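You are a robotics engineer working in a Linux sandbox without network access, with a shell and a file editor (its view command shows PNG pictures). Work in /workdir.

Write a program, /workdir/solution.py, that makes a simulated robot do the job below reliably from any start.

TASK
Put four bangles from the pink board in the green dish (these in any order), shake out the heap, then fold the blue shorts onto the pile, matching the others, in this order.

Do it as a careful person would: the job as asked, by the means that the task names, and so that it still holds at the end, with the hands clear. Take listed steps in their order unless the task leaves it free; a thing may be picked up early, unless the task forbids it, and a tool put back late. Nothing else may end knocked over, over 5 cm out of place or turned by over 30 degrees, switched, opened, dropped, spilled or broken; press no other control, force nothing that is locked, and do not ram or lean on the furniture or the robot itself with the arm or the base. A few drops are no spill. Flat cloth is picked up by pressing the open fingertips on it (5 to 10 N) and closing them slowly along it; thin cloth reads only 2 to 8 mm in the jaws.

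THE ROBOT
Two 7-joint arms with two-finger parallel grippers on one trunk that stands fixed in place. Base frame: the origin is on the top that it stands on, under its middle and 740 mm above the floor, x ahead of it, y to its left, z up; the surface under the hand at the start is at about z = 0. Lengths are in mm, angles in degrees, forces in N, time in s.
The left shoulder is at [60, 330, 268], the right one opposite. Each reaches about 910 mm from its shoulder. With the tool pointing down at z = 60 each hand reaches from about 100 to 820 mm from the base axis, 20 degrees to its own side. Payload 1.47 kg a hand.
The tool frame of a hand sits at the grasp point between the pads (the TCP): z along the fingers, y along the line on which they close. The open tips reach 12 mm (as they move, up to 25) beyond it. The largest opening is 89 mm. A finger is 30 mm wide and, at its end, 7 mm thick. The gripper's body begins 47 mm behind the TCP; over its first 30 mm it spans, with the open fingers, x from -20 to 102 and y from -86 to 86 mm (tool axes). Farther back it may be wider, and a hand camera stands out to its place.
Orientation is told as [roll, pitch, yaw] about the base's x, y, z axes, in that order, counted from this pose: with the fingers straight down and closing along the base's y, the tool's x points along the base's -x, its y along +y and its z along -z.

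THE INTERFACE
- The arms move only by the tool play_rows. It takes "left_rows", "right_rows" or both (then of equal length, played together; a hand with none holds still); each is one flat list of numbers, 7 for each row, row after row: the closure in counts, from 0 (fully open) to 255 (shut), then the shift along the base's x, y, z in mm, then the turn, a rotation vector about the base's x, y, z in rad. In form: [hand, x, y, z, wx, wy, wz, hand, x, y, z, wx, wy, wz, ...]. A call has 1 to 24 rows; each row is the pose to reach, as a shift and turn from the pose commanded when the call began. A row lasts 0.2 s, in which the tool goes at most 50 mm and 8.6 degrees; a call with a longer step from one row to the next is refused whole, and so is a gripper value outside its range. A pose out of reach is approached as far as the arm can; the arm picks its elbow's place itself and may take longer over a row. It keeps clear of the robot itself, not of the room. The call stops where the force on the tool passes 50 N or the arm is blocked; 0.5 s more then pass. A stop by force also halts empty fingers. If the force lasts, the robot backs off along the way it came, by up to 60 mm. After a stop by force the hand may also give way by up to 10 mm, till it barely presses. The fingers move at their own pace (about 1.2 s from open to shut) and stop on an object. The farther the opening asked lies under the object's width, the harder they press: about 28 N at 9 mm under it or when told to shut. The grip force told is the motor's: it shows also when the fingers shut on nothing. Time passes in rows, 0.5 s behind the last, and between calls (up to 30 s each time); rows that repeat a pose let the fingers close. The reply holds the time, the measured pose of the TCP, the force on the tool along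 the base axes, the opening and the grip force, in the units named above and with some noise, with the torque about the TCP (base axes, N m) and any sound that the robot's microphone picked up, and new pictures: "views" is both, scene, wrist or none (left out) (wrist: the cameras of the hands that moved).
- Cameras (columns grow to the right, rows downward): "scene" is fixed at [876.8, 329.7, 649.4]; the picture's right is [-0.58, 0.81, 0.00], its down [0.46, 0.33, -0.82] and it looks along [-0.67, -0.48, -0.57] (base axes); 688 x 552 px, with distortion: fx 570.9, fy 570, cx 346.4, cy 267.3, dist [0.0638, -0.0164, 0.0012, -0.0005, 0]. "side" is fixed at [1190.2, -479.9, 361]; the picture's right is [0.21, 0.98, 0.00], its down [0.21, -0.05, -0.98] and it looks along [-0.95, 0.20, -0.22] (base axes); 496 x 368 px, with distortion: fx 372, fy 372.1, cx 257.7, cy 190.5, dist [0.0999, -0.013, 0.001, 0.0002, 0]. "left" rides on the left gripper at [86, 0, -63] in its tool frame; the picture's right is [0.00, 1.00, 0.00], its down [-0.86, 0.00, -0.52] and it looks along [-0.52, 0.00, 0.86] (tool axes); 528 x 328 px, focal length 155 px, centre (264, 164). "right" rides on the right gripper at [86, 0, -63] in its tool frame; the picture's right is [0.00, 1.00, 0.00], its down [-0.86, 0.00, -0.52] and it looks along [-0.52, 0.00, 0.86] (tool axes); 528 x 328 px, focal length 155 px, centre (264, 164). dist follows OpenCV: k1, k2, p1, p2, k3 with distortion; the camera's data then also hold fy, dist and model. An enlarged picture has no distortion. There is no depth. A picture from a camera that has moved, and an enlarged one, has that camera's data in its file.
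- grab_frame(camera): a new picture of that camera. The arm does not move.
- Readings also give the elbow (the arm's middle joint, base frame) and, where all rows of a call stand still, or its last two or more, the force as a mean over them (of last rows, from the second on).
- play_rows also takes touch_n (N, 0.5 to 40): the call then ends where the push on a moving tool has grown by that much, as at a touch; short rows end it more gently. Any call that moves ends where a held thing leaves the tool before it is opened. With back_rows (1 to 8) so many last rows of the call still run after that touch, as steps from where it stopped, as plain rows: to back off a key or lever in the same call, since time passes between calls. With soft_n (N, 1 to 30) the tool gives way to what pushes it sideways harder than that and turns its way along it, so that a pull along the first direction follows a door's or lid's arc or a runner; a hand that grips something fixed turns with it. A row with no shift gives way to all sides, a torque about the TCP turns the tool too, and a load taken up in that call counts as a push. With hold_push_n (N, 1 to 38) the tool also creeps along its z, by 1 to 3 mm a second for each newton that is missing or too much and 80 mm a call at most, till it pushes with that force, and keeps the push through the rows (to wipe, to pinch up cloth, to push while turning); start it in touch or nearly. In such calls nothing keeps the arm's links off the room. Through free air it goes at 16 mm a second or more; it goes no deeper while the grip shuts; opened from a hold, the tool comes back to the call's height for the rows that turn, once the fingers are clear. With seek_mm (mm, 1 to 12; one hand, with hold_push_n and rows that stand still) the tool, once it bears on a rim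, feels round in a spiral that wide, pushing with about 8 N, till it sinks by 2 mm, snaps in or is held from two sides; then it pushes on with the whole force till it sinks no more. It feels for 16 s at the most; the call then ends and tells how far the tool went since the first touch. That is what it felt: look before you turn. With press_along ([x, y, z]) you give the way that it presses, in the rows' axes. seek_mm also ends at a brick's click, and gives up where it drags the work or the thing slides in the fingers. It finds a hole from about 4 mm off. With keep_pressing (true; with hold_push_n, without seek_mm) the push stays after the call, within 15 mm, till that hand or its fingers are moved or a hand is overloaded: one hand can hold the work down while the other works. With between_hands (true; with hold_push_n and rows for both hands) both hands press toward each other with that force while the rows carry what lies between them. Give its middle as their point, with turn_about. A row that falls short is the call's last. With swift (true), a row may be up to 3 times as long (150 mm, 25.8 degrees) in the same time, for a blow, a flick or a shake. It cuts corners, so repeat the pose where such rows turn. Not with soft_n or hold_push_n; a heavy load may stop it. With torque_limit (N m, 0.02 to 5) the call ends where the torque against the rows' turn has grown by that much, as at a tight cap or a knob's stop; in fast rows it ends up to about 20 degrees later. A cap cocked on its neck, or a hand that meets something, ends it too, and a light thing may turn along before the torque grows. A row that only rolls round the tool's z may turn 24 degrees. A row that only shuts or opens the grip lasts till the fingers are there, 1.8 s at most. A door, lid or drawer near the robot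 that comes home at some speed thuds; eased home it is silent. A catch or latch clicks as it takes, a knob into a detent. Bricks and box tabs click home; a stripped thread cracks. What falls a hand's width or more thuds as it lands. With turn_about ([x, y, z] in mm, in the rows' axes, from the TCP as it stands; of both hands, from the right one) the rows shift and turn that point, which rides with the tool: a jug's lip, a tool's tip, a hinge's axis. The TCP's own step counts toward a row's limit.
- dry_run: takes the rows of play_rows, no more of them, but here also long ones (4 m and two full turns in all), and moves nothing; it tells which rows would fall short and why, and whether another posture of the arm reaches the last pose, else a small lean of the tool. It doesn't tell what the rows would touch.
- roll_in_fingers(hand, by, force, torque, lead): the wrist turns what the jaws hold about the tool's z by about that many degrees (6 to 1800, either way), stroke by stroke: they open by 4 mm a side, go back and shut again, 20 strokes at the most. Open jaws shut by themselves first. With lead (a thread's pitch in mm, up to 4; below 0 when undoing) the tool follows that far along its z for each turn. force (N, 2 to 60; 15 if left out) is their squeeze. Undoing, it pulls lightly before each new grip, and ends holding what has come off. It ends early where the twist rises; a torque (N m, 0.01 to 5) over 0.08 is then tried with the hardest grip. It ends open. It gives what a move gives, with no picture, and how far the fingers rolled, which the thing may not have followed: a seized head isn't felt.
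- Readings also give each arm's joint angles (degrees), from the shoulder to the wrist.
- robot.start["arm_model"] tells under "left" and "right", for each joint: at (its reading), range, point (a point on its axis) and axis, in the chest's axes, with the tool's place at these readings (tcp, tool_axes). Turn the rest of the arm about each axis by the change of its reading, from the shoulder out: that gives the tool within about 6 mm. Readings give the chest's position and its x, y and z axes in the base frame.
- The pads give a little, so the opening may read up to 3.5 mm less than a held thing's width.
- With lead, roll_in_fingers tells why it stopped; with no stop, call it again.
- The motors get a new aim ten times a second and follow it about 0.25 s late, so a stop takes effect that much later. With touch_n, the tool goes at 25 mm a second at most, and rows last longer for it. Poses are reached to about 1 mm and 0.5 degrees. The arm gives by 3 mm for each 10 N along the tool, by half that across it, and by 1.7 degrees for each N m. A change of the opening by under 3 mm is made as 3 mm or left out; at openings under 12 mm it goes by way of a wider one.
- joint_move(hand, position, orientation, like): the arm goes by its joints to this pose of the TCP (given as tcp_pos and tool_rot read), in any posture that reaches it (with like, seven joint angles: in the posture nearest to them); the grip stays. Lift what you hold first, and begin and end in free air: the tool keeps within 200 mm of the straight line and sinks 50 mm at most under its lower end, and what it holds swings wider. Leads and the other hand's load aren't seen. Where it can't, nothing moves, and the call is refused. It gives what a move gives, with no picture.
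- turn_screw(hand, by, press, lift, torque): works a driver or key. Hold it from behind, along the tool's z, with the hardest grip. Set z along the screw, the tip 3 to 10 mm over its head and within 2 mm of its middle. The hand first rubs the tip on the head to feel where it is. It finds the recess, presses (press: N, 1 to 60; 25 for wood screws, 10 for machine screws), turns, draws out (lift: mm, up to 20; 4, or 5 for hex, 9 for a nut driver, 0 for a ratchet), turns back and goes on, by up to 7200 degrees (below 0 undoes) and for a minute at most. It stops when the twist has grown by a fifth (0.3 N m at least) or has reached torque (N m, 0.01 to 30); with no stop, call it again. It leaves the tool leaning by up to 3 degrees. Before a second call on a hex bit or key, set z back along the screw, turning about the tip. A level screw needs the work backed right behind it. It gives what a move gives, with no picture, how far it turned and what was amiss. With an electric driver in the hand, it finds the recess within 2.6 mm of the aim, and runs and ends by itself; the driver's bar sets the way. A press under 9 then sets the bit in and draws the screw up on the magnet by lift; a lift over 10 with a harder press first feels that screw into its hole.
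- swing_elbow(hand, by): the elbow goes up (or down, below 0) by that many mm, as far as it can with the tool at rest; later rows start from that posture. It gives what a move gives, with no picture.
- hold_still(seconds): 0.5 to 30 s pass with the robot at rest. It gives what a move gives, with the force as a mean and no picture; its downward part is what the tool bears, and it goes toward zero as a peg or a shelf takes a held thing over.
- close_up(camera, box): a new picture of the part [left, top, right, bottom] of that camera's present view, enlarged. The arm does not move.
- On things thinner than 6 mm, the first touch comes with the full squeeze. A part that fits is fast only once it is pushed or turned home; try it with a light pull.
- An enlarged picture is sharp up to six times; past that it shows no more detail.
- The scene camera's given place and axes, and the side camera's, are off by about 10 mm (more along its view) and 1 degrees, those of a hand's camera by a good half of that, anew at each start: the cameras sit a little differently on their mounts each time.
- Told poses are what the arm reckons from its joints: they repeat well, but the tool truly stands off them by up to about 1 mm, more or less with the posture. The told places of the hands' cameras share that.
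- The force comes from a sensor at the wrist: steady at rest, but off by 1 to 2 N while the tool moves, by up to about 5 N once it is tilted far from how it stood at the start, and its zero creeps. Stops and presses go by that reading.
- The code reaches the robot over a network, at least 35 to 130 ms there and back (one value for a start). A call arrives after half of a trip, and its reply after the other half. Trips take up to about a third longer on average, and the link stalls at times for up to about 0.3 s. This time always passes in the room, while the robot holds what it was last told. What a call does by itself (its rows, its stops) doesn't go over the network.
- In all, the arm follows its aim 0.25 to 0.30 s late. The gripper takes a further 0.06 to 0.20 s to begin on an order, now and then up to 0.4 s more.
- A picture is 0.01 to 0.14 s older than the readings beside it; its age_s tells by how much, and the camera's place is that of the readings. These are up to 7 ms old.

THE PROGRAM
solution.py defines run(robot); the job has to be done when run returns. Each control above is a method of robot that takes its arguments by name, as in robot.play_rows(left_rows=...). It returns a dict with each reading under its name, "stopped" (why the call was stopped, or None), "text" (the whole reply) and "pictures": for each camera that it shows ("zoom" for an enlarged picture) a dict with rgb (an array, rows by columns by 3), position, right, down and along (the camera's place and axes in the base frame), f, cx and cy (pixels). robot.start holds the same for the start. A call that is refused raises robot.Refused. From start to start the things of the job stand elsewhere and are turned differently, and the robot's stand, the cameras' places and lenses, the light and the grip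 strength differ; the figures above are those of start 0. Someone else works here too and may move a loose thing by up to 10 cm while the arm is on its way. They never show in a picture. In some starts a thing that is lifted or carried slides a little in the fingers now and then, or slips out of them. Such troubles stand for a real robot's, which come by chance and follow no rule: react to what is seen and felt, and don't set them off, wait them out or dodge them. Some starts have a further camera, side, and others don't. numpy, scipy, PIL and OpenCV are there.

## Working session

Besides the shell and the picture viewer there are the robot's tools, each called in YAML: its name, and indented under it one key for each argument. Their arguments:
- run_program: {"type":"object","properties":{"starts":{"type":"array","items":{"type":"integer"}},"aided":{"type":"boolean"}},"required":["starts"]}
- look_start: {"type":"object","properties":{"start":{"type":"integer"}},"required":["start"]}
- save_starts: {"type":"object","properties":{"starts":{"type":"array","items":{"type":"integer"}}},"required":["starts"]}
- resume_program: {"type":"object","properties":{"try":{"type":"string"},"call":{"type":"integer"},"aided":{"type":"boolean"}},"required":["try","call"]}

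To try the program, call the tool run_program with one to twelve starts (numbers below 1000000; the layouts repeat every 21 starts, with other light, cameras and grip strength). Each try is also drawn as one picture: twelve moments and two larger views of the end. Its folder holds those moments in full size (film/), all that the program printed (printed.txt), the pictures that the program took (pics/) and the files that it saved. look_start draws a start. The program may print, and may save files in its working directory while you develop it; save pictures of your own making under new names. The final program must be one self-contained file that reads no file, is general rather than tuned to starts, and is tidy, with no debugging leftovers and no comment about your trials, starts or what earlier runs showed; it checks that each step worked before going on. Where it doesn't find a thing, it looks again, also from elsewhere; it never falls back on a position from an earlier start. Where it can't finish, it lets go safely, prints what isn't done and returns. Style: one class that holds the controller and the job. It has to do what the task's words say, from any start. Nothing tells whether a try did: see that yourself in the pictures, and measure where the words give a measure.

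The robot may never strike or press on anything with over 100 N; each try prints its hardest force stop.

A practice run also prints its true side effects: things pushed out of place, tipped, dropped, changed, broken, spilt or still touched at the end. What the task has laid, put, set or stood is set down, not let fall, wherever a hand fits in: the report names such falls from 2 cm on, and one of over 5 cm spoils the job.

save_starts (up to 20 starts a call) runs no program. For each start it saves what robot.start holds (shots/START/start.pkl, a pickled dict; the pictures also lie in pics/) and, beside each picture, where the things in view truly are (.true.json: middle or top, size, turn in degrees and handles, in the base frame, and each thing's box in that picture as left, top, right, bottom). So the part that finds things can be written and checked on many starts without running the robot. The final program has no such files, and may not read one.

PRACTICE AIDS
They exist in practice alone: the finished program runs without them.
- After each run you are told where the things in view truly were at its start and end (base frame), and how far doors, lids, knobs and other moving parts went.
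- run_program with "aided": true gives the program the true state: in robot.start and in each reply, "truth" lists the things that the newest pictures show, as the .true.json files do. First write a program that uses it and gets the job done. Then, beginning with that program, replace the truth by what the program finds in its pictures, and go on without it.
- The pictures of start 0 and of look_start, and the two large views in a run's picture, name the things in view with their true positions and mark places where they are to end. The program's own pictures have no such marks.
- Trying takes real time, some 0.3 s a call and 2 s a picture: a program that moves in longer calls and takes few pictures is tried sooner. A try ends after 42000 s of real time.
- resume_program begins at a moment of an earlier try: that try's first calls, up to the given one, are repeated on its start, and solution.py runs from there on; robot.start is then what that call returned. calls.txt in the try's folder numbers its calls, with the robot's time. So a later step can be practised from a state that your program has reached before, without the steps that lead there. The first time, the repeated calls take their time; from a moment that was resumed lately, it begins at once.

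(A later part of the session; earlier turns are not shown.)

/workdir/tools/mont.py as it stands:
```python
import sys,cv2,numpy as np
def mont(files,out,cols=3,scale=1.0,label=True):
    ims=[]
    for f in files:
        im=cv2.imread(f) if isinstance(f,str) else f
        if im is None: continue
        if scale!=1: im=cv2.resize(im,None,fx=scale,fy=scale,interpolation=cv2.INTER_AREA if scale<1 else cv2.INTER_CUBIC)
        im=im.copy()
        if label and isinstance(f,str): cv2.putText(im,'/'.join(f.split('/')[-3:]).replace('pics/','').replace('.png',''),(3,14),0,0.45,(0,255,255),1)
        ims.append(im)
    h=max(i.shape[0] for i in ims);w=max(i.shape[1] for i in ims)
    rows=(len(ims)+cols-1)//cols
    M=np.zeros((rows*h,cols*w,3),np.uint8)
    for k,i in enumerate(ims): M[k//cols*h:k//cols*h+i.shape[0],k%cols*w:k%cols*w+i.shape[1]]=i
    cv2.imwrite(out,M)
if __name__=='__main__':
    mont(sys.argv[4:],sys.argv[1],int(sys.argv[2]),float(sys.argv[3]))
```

View /workdir/tmp/a.png

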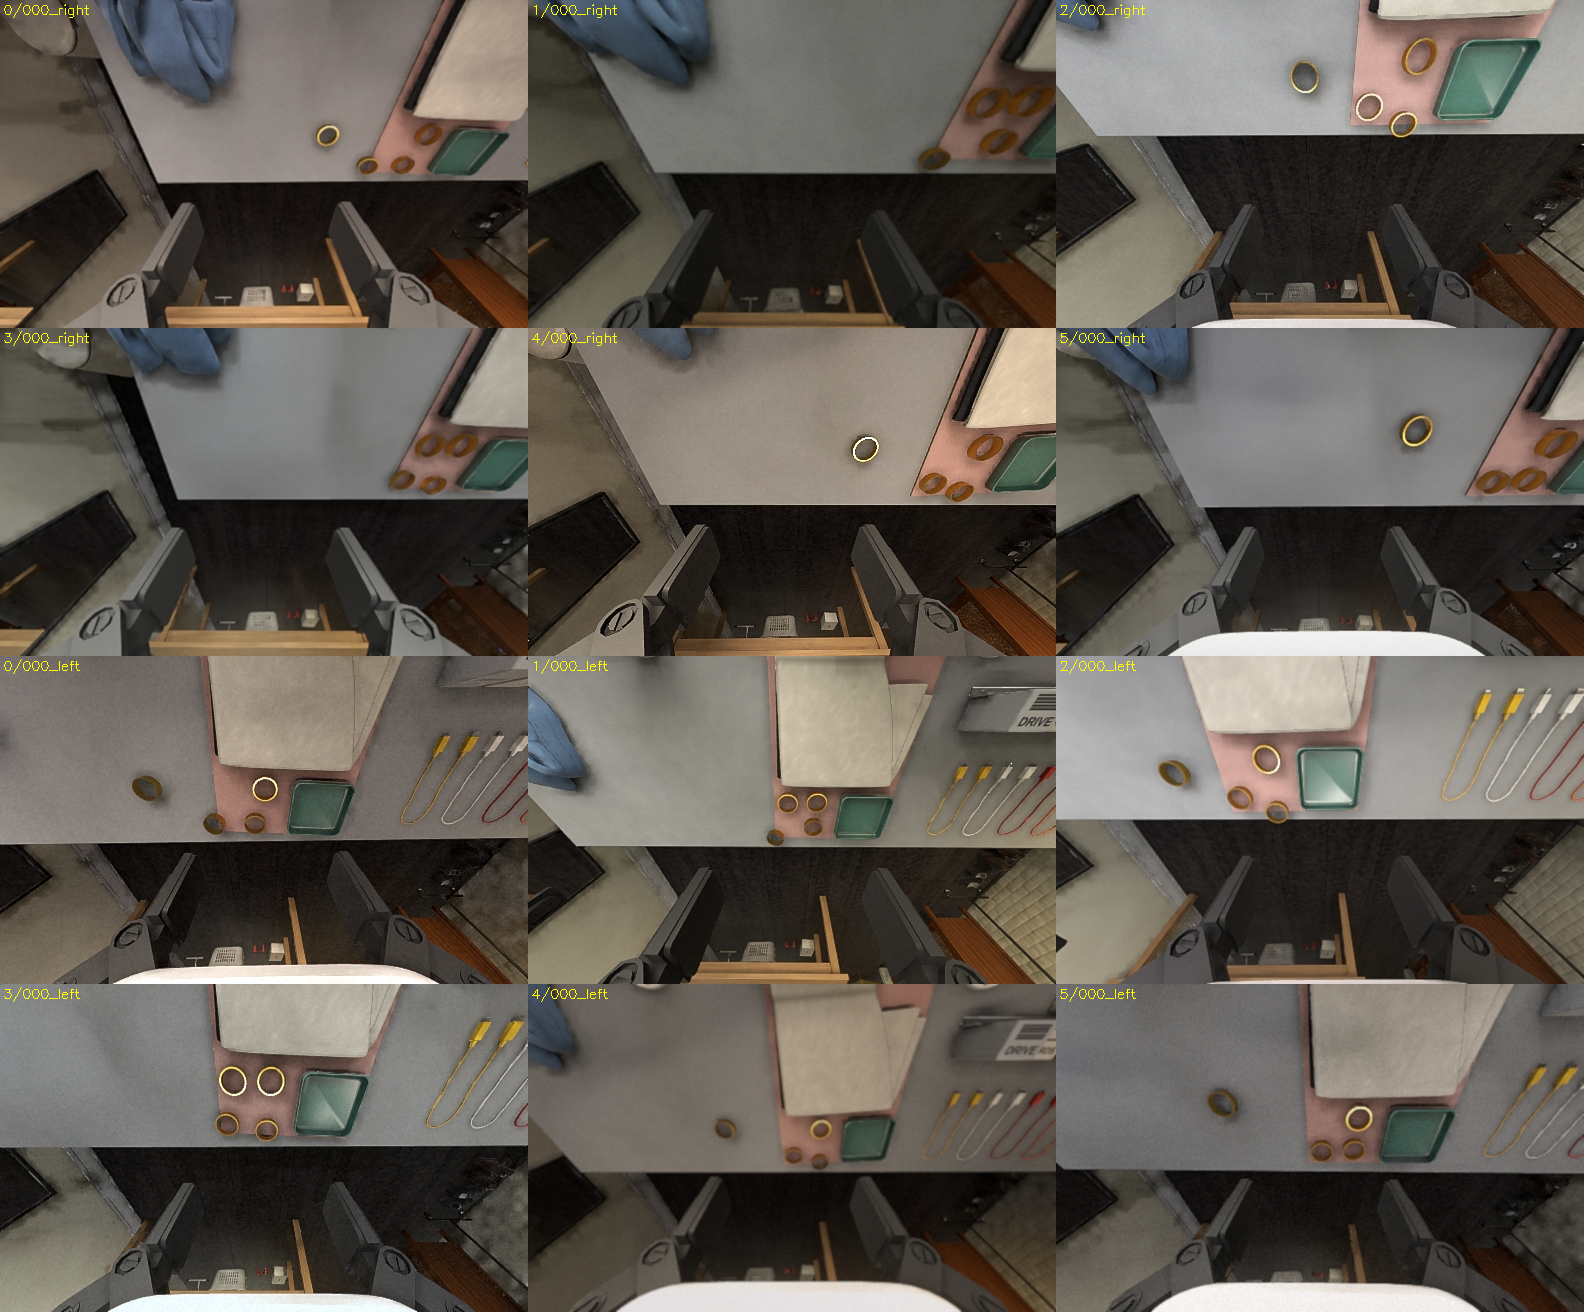

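View /workdir/tmp/b.png

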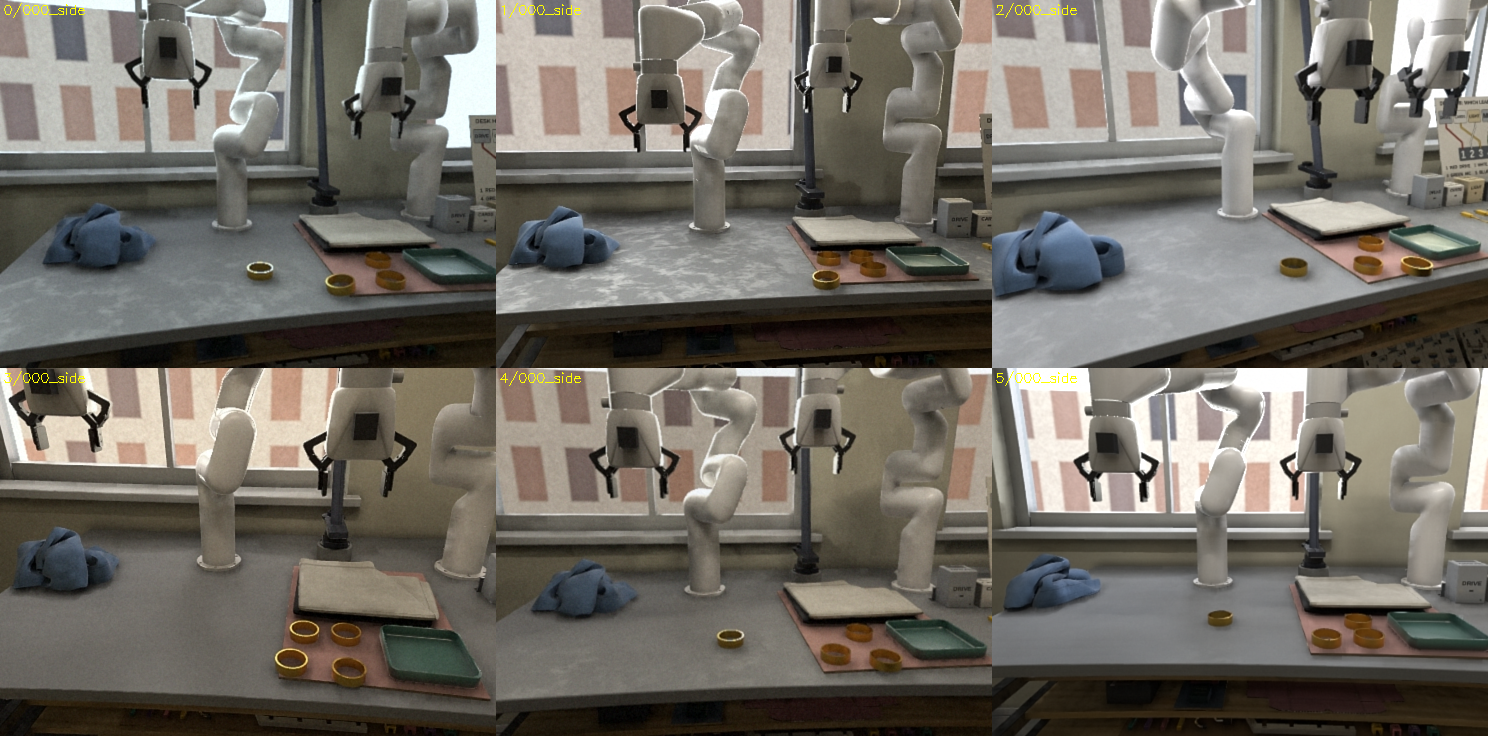

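```bash
cd /workdir; mkdir -p src; cat > src/base.py <<'E'
import numpy as np, cv2, pickle
from scipy.spatial.transform import Rotation as Rot

DOWN = np.diag([-1.0, 1.0, -1.0])
HANDS = ("left", "right")

def ori(roll=0, pitch=0, yaw=0):
    return Rot.from_euler("xyz", [roll, pitch, yaw], degrees=True).as_matrix() @ DOWN

def counts(gap):
    return float(np.clip(255 * (1 - gap / 89.0), 0, 255))

class Bot:
    def __init__(s, robot):
        s.r = robot
        s.last = robot.start
        s.grip = {h: (0.0 if robot.start[h + "_grasp_force"] < 1 and robot.start[h + "_finger_gap"] > 85 else 255.0 if robot.start[h+"_finger_gap"] < 20 else counts(robot.start[h+"_finger_gap"])) for h in HANDS}
        s.n = 0
    def pos(s, h): return np.array(s.last[h + "_tcp_pos"], float)
    def rot(s, h): return ori(*s.last[h + "_tool_rot"])
    def force(s, h): return np.array(s.last[h + "_force"], float)
    def gap(s, h): return s.last[h + "_finger_gap"]
    def say(s, tag=""):
        L = s.last
        print(tag, "t=%.1f" % L["time"], L["stopped"], *["| %s p%s r%s f%s g%.1f/%.0f" % (h[0], L[h + "_tcp_pos"], L[h + "_tool_rot"], L[h + "_force"], L[h + "_finger_gap"], L[h + "_grasp_force"]) for h in HANDS])
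    def play(s, paths, views="none", **kw):
        """paths: hand -> list of (pos, R, grip)"""
        n = len(next(iter(paths.values())))
        for a in range(0, n, 24):
            args = {}
            for h, path in paths.items():
                p0, R0 = s.pos(h), s.rot(h)
                rows = []
                for p, R, g in path[a:a + 24]:
                    rows += [float(g), *map(float, p - p0), *map(float, Rot.from_matrix(R @ R0.T).as_rotvec())]
                    s.grip[h] = g
                args[h + "_rows"] = rows
            s.last = s.r.play_rows(views=views if a + 24 >= n else "none", **args, **kw)
            if s.last["stopped"]:
                print("STOP", s.last["stopped"])
                break
        return s.last
    def move(s, left=None, right=None, step=40, turn=7, hold=0, **kw):
        goals = {h: g for h, g in (("left", left), ("right", right)) if g is not None}
        n = 1
        G = {}
        for h, g in goals.items():
            p = s.pos(h) if g[0] is None else np.array(g[0], float)
            R = s.rot(h) if len(g) < 2 or g[1] is None else g[1]
            c = s.grip[h] if len(g) < 3 or g[2] is None else g[2]
            w = Rot.from_matrix(R @ s.rot(h).T).as_rotvec()
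            G[h] = p, w, c
            n = max(n, int(np.ceil(np.linalg.norm(p - s.pos(h)) / step)), int(np.ceil(np.degrees(np.linalg.norm(w)) / turn)))
        paths = {}
        for h, (p, w, c) in G.items():
            paths[h] = [(s.pos(h) + (p - s.pos(h)) * t, Rot.from_rotvec(w * t).as_matrix() @ s.rot(h), c) for t in [k / n for k in range(1, n + 1)] + [1] * hold]
        return s.play(paths, **kw)
    def snap(s, cam, box=None, tag=None):
        r = s.r.grab_frame(camera=cam) if box is None else s.r.close_up(camera=cam, box=list(box))
        p = r["pictures"]["zoom" if box is not None else cam]
        s.truth = r.get("truth")
        s.n += 1
        return p
E
cat > src/e1.py <<'E'
def run(robot):
    b = Bot(robot)
    print(robot.start.keys())
    print(robot.start.get("truth"))
    print([m for m in dir(robot) if not m.startswith("_")])
    b.move(left=([330, 30, 330], ori(0, 31, 0)), right=([250, -690, 330], ori(0, 31, 0)), hold=2); b.say()
    print(b.last["text"])
    p = b.snap("left"); p = b.snap("left", (150, 70, 380, 260))
    print({k: (v if k != "rgb" else v.shape) for k, v in p.items()})
    p = b.snap("right"); p = b.snap("right", (170, 70, 360, 260))
    print({k: (v if k != "rgb" else v.shape) for k, v in p.items()})
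    b.move(left=([330, 180, 160], ori(0, 0, -90)), hold=2); b.say()
    b.snap("left"); b.snap("left", (100, 0, 428, 200))
    b.move(left=([330, 180, 300], ori(0, 0, 0)), hold=2); b.say()
    b.snap("scene", (290, 260, 550, 470))
    b.snap("side", (290, 190, 450, 270))
    b.snap("scene", (90, 160, 240, 270))
E
cat src/base.py src/e1.py > solution.py
```

```text
(no output)
```

run_program:
  starts: [0]
  aided: true

```text
start 0: the program ran to its end; ended at 9 s after 12 calls; force stops 0; side effects: hub chart is still touched; picture: runs/003_start0/film.png
truly, at the start (base frame, mm): bangle middle [531.0, -172.0, 14.0], turned 71.0 degrees; keep dish top [488.0, 99.0, 10.0], turned 86.0 degrees; bangle middle [431.0, -35.0, 15.0], turned -94.0 degrees; bangle middle [530.0, -62.0, 15.0], turned 27.0 degrees; bangle middle [430.0, -318.0, 9.0], turned 39.0 degrees; blue denim shorts middle [187.0, -687.0, 33.0], its own corners (two of the hem, then the upper outer ends) [[115.0, -749.0, 1.0], [232.0, -732.0, 1.0], [238.0, -666.0, 3.0], [64.0, -624.0, 6.0]], the middle of its top edge [225.0, -589.0, 1.0], 24% lying open; folded cream shorts middle [245.0, 32.0, 34.0], turned 88.0 degrees; pink board middle [330.0, 19.0, 3.0], turned 86.0 degrees; folded black shorts middle [253.0, 29.0, 15.0], turned 85.0 degrees; green dish middle [488.0, 99.0, 19.0], turned 86.0 degrees
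truly, at the end (base frame, mm): bangle middle [531.0, -172.0, 14.0], turned 71.0 degrees; keep dish top [488.0, 99.0, 10.0], turned 86.0 degrees; bangle middle [431.0, -35.0, 15.0], turned -94.0 degrees; bangle middle [530.0, -62.0, 15.0], turned 27.0 degrees; bangle middle [430.0, -318.0, 9.0], turned 39.0 degrees; blue denim shorts middle [187.0, -687.0, 33.0], its own corners (two of the hem, then the upper outer ends) [[115.0, -749.0, 1.0], [232.0, -732.0, 1.0], [238.0, -666.0, 3.0], [64.0, -624.0, 6.0]], the middle of its top edge [225.0, -589.0, 1.0], 24% lying open; folded cream shorts middle [245.0, 32.0, 34.0], turned 88.0 degrees; yellow small plug middle [341.0, 345.0, 6.0], turned 90.0 degrees; green dish middle [488.0, 99.0, 19.0], turned 86.0 degrees; pink board middle [330.0, 19.0, 3.0], turned 86.0 degrees; folded black shorts middle [253.0, 29.0, 15.0], turned 85.0 degrees; yellow wide plug middle [340.0, 405.0, 6.0], turned 90.0 degrees; yellow lead middle [459.0, 375.0, 2.0]
.0]}, {'name': 'pink board', 'centre': [330.0, 19.0, 3.0], 'size': [340.0, 480.0, 6.0], 'yaw': 86.0, 'tilt': 0, 'foot_top_z': [0.0, 6.0]}, {'name': 'folded black shorts', 'centre': [253.0, 29.0, 15.0], 'size': [319.0, 280.0, 19.0], 'yaw': 85.0, 'tilt': 0, 'foot_top_z': [4.0, 26.0]}, {'name': 'green dish', 'centre': [488.0, 99.0, 19.0], 'size': [145.0, 145.0, 25.0], 'yaw': 86.0, 'tilt': 0, 'foot_top_z': [6.0, 31.0]}]
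['Refused', 'start']
 t=2.2 None | l p[329.6, 29.8, 329.8] r[-0.1, 31.1, -0.1] f[-0.1, 0.1, -0.3] g88.8/0 | r p[249.6, -690.4, 329.8] r[-0.1, 31.0, -0.2] f[0.4, -0.2, -0.1] g88.8/0
time: 2.2
left_tcp_pos: [329.6, 29.8, 329.8]
left_tool_rot: [-0.1, 31.1, -0.1]
left_force: [-0.1, 0.1, -0.3]
left_mean force: [-0.24, 0.16, -0.41]
left_ft_torque: [0.01, 0.02, -0.01]
left_finger_gap: 88.8
left_grasp_force: 0.0
left_joint angles: [37.0, 5.1, -0.7, 94.9, 18.6, 105.2, -142.9]
left_elbow: [122.9, 283.0, 555.0]
right_tcp_pos: [249.6, -690.4, 329.8]
right_tool_rot: [-0.1, 31.0, -0.2]
right_force: [0.4, -0.2, -0.1]
right_mean force: [0.0, -0.62, -0.33]
right_ft_torque: [0.03, 0.06, -0.02]
right_finger_gap: 88.8
right_grasp_force: 0.0
right_joint angles: [-66.0, 1.1, 18.1, 100.5, -23.1, 99.7, 132.7]
right_elbow: [97.1, -374.0, 560.0]
left joints allow a turn about the tool's z of: [30.0, -320.0]
right joints allow a turn about the tool's z of: [40.0, -300.0]
chest position: [0.1, 0.1, 267.7]
chest axes: [[1.0, 0.0, 0.0], [0.0, 1.0, 0.0], [0.0, 0.0, 1.0]]
{'position': array([287.4,  29.3, 428.9]), 'right': array([ 1.3e-03,  1.0e+00, -3.0e-04]), 'down': array([ 1.0e+00, -1.3e-03,  6.0e-04]), 'along': array([ 6.e-04, -3.e-04, -1.e+00]), 'f': 267.3, 'cx': 262.3, 'cy': 162.3, 'age_s': 0.1, 'rgb': (328, 528, 3)}
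{'position': array([ 208. , -689.2,  428.3]), 'right': array([ 0.0033,  1.    , -0.0021]), 'down': array([ 1.    , -0.0033,  0.0032]), 'along': array([ 0.0032, -0.0021, -1.    ]), 'f': 267.3, 'cx': 262.3, 'cy': 162.3, 'age_s': 0.104, 'rgb': (328, 528, 3)}
STOP stopped in row 12 (left hand): the arm was blocked; the commanded pose is now the measured one
 t=5.7 stopped in row 12 (left hand): the arm was blocked; the commanded pose is now the measured one | l p[330.0, 142.0, 204.1] r[-5.1, 7.4, -67.5] f[0.2, -0.1, -0.2] g88.8/0 | r p[249.7, -690.2, 329.8] r[-0.2, 31.0, -0.2] f[0.1, -0.1, -0.3] g88.8/0
 t=8.8 None | l p[330.0, 180.3, 299.4] r[-0.2, 0.1, 0.1] f[0.2, -0.1, -0.2] g88.8/0 | r p[249.7, -690.3, 329.8] r[-0.2, 31.0, -0.2] f[0.2, -0.1, -0.4] g88.8/0
```

```bash
cd /workdir; ls runs/003_start0 runs/003_start0/*/; cat runs/003_start0/calls.txt | cut -c1-200
```

```text
runs/003_start0:
calls.txt
film
film.png
pics
printed.txt
solution.py

runs/003_start0/film/:
00_0s.png
01_0s.png
02_0s.png
03_6s.png
04_6s.png
05_6s.png
06_6s.png
07_6s.png
08_6s.png
09_9s.png
10_9s.png
11_9s.png

runs/003_start0/pics/:
000_left.json
000_left.png
000_right.json
000_right.png
000_scene.json
000_scene.png
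000_side.json
000_side.png
002_left.json
002_left.png
003_zoom.json
003_zoom.png
004_right.json
004_right.png
005_zoom.json
005_zoom.png
008_left.json
008_left.png
009_zoom.json
009_zoom.png
011_zoom.json
011_zoom.png
012_zoom.json
012_zoom.png
013_zoom.json
013_zoom.png
1 2.2 s play_rows
2 2.3 s grab_frame
3 2.3 s close_up
4 2.4 s grab_frame
5 2.4 s close_up
6 5.7 s play_rows
7 5.7 s grab_frame
8 5.8 s close_up
9 8.8 s play_rows
10 8.8 s close_up
11 8.9 s close_up
12 8.9 s close_up
```

View /workdir/runs/003_start0/film.png

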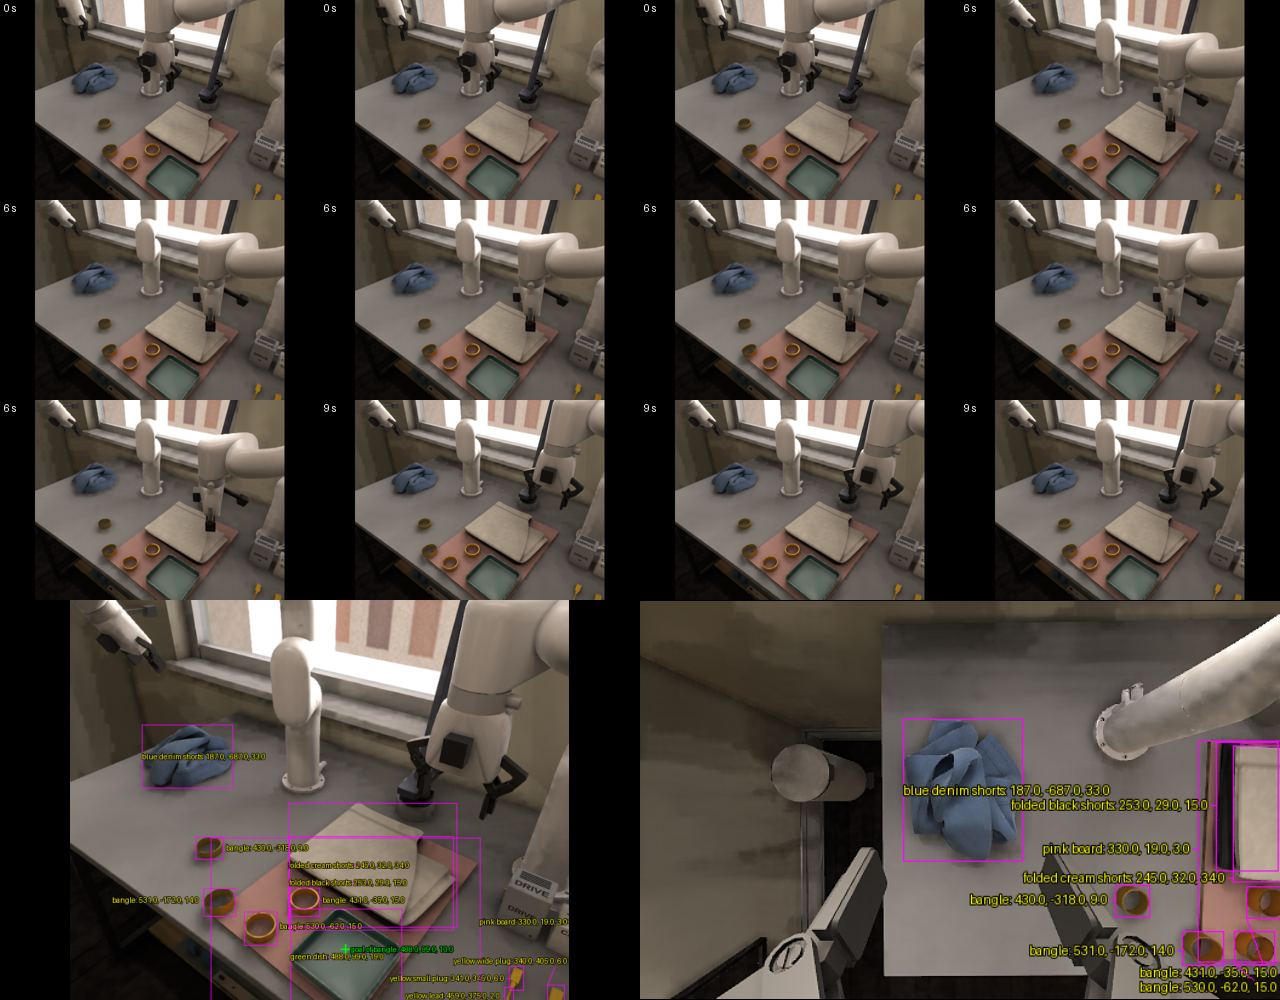

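```bash
cd /workdir; python3 tools/mont.py tmp/a.png 3 1 runs/003_start0/pics/{002_left,003_zoom,009_zoom,004_right,005_zoom,011_zoom,012_zoom,013_zoom}.png
```

```text
(no output)
```

View /workdir/tmp/a.png

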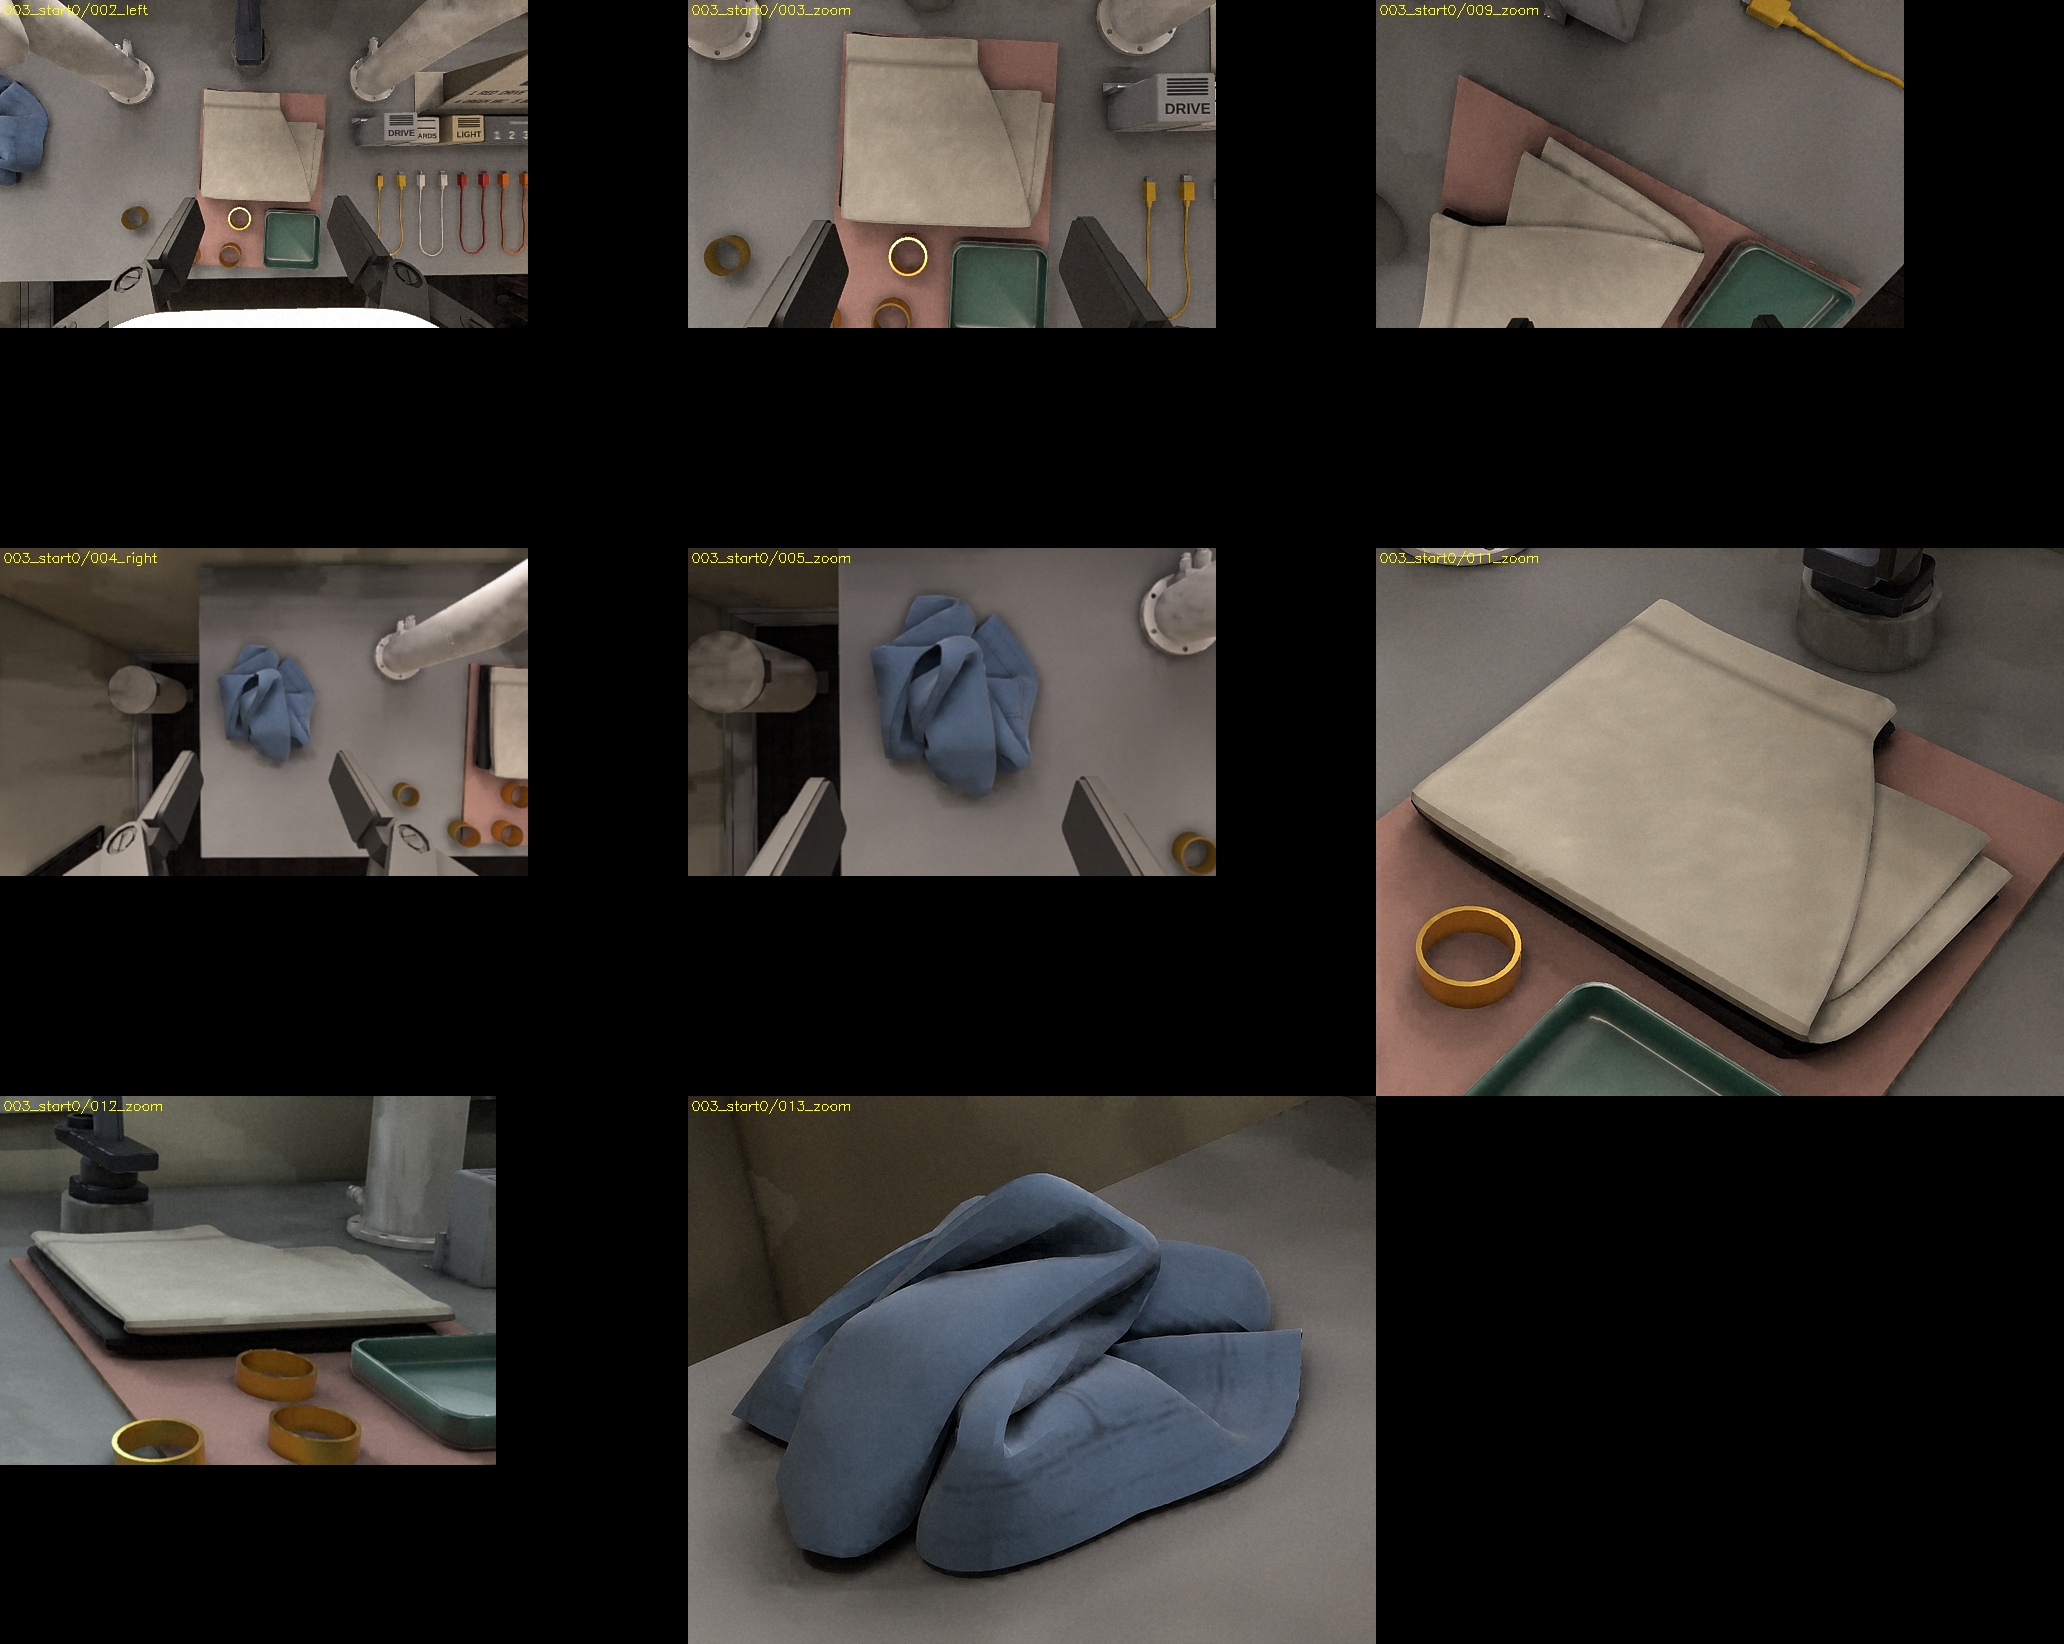

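```bash
cd /workdir; cat >> src/base.py <<'E'
    def shorts(s, r=None):
        T = (r or s.r.grab_frame(camera="scene")).get("truth") or []
        for t in T:
            if t["name"].startswith("blue"):
                return t
    def pinch(s, h, xy, R, gap=50, above=60, zmin=5, push=7, n=10):
        c = counts(gap)
        s.move(**{h: ([xy[0], xy[1], above], R, c)}, hold=2)
        s.move(**{h: ([xy[0], xy[1], zmin], R, c)}, step=10, touch_n=4); s.say("touch")
        p = s.pos(h)
        s.play({h: [(p, R, c)] * 3 + [(p, R, c + (255 - c) * (k + 1) / n) for k in range(n)] + [(p, R, 255)] * 3}, hold_push_n=push); s.say("pinched")
E
cat > src/e2.py <<'E'
def run(robot):
    b = Bot(robot)
    t = b.shorts(robot.start)
    W = np.array(t["own_corners"][3]); N = np.array(t["neck"])
    b.move(left=([400, 0, 350], ori(0, 0, 0)), right=([160, -640, 250], ori(0, 20, 0)))
    b.snap("right", (184, 90, 344, 210))
    xy = W[:2] + np.array([25, -5])
    b.pinch("right", xy, ori(0, 0, 0), above=70)
    b.snap("right")
    b.move(right=([xy[0], xy[1], 150], None), step=25); b.say()
    b.snap("right"); b.snap("side")
    b.move(right=([300, -560, 450], None), step=30); b.say()
    b.snap("side")
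    b.move(right=([450, -400, 780], ori(0, -70, 0)), step=30, hold=5); b.say()
    print(b.shorts())
    b.snap("side")
    b.move(left=([450, 0, 450], ori(-80, 0, 0)), hold=2); b.say()
    b.snap("left")
E
cat src/base.py src/e2.py > solution.py
```

```text
(no output)
```

run_program:
  starts: [0]
  aided: true

```text
start 0: the program ran to its end; ended at 32 s after 16 calls; force stops 0; side effects: denim shorts is still touched; picture: runs/004_start0/film.png
truly, at the start (base frame, mm): bangle middle [531.0, -172.0, 14.0], turned 71.0 degrees; keep dish top [488.0, 99.0, 10.0], turned 86.0 degrees; bangle middle [431.0, -35.0, 15.0], turned -94.0 degrees; bangle middle [530.0, -62.0, 15.0], turned 27.0 degrees; bangle middle [430.0, -318.0, 9.0], turned 39.0 degrees; blue denim shorts middle [187.0, -687.0, 33.0], its own corners (two of the hem, then the upper outer ends) [[115.0, -749.0, 1.0], [232.0, -732.0, 1.0], [238.0, -666.0, 3.0], [64.0, -624.0, 6.0]], the middle of its top edge [225.0, -589.0, 1.0], 24% lying open; folded cream shorts middle [245.0, 32.0, 34.0], turned 88.0 degrees; pink board middle [330.0, 19.0, 3.0], turned 86.0 degrees; folded black shorts middle [253.0, 29.0, 15.0], turned 85.0 degrees; green dish middle [488.0, 99.0, 19.0], turned 86.0 degrees
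truly, at the end (base frame, mm): bangle middle [531.0, -172.0, 14.0], turned 71.0 degrees; keep dish top [488.0, 99.0, 10.0], turned 86.0 degrees; bangle middle [431.0, -35.0, 15.0], turned -94.0 degrees; bangle middle [530.0, -62.0, 15.0], turned 27.0 degrees; bangle middle [430.0, -318.0, 9.0], turned 39.0 degrees; blue denim shorts middle [492.0, -402.0, 488.0], its own corners (two of the hem, then the upper outer ends) [[484.0, -393.0, 369.0], [539.0, -483.0, 184.0], [396.0, -353.0, 469.0], [453.0, -405.0, 742.0]], the middle of its top edge [440.0, -421.0, 579.0], 14% lying open; green dish middle [488.0, 99.0, 19.0], turned 86.0 degrees
STOP stopped in row 6 (right hand): the force on the tool changed by as much as was asked; the commanded pose now lies on the row's line, as far along as the tool got
touch t=7.6 stopped in row 6 (right hand): the force on the tool changed by as much as was asked; the commanded pose now lies on the row's line, as far along as the tool got | l p[399.9, 0.2, 350.3] r[0.0, 0.0, 0.0] f[0.0, 0.1, -0.4] g88.8/0 | r p[89.6, -629.7, 27.3] r[0.1, -0.1, 0.0] f[-0.5, 0.7, 3.6] g49.9/0
pinched t=18.0 None | l p[399.9, 0.2, 350.3] r[0.0, 0.0, 0.0] f[0.1, 0.0, -0.5] g88.8/0 | r p[89.5, -630.5, 28.9] r[-0.4, -0.3, 0.0] f[1.3, -0.2, 6.8] g8.1/8
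 t=20.5 None | l p[399.9, 0.2, 350.3] r[0.0, 0.0, 0.0] f[0.2, -0.2, -0.6] g88.8/0 | r p[87.9, -628.3, 146.3] r[-0.3, -0.2, 0.0] f[0.4, 0.0, -1.0] g3.7/28
 t=23.8 None | l p[399.9, 0.2, 350.2] r[0.1, 0.0, 0.0] f[0.2, 0.0, -0.4] g88.8/0 | r p[300.2, -559.2, 449.7] r[-0.1, -0.1, 0.0] f[0.3, 0.0, -2.6] g3.7/29
 t=28.2 None | l p[399.9, 0.1, 350.2] r[0.1, 0.1, 0.0] f[0.0, -0.1, -0.7] g88.8/0 | r p[449.8, -400.1, 779.8] r[-0.1, -70.1, 0.2] f[-0.3, 0.3, -2.8] g3.7/28
{'name': 'blue denim shorts', 'centre': [500.0, -395.0, 489.0], 'corners': [[569.0, -487.0, 200.0], [614.0, -349.0, 289.0], [405.0, -345.0, 468.0], [428.0, -495.0, 325.0]], 'top_z': 792.0, 'own_corners': [[495.0, -384.0, 369.0], [555.0, -467.0, 184.0], [405.0, -345.0, 468.0], [453.0, -405.0, 743.0]], 'lies_open': 0.14, 'neck': [445.0, -416.0, 578.0]}
STOP stopped in row 14 (left hand): the arm was blocked; the commanded pose is now the measured one
 t=31.5 stopped in row 14 (left hand): the arm was blocked; the commanded pose is now the measured one | l p[449.0, -0.5, 447.2] r[-78.3, -0.1, -0.2] f[-0.4, 0.9, -0.2] g88.8/0 | r p[449.9, -400.3, 779.7] r[0.0, -70.1, 0.1] f[-0.3, 0.6, -3.1] g3.7/28
```

```bash
cd /workdir; d=$(ls -d runs/* | tail -1); ls $d/pics | grep png
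```

```text
000_left.png
000_right.png
000_scene.png
000_side.png
002_zoom.png
008_right.png
010_right.png
011_side.png
014_side.png
016_scene.png
017_side.png
019_left.png
```

```bash
cd /workdir; python3 tools/mont.py tmp/a.png 3 1 runs/004_start0/pics/{002_zoom,008_right,010_right,011_side,014_side,017_side,019_left,016_scene}.png; cat runs/004_start0/calls.txt; ls -la --time-style=full-iso runs/004_start0 runs/004_start0/pics | cut -c30-
```

```text
1 2.8 s play_rows
2 2.9 s close_up
3 4.9 s play_rows
4 7.6 s play_rows
5 18.0 s play_rows
6 18.1 s grab_frame
7 20.5 s play_rows
8 20.5 s grab_frame
9 20.6 s grab_frame
10 23.8 s play_rows
11 23.8 s grab_frame
12 28.2 s play_rows
13 28.2 s grab_frame
14 28.3 s grab_frame
15 31.5 s play_rows
16 31.6 s grab_frame


96 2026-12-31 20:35:41.563461981 +0000 .
96 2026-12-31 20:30:12.807449966 +0000 ..
13 1970-01-01 00:00:00.000000000 +0000 calls.txt
96 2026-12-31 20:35:41.555461981 +0000 film
96 1970-01-01 00:00:00.000000000 +0000 film.png
96 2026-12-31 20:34:01.447784068 +0000 pics
06 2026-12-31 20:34:00.756912029 +0000 printed.txt
18 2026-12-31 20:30:12.814479565 +0000 solution.py



96 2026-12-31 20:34:01.447784068 +0000 .
96 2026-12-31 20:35:41.563461981 +0000 ..
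92 1970-01-01 00:00:00.000000000 +0000 000_left.json
27 1970-01-01 00:00:00.000000000 +0000 000_left.png
93 1970-01-01 00:00:00.000000000 +0000 000_right.json
95 1970-01-01 00:00:00.000000000 +0000 000_right.png
74 1970-01-01 00:00:00.000000000 +0000 000_scene.json
97 1970-01-01 00:00:00.000000000 +0000 000_scene.png
70 1970-01-01 00:00:00.000000000 +0000 000_side.json
68 1970-01-01 00:00:00.000000000 +0000 000_side.png
93 1970-01-01 00:00:00.000000000 +0000 002_zoom.json
78 1970-01-01 00:00:00.000000000 +0000 002_zoom.png
91 1970-01-01 00:00:00.000000000 +0000 008_right.json
20 1970-01-01 00:00:00.000000000 +0000 008_right.png
90 1970-01-01 00:00:00.000000000 +0000 010_right.json
92 1970-01-01 00:00:00.000000000 +0000 010_right.png
70 1970-01-01 00:00:00.000000000 +0000 011_side.json
17 1970-01-01 00:00:00.000000000 +0000 011_side.png
70 1970-01-01 00:00:00.000000000 +0000 014_side.json
78 1970-01-01 00:00:00.000000000 +0000 014_side.png
74 1970-01-01 00:00:00.000000000 +0000 016_scene.json
98 1970-01-01 00:00:00.000000000 +0000 016_scene.png
70 1970-01-01 00:00:00.000000000 +0000 017_side.json
14 1970-01-01 00:00:00.000000000 +0000 017_side.png
95 1970-01-01 00:00:00.000000000 +0000 019_left.json
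29 1970-01-01 00:00:00.000000000 +0000 019_left.png
```

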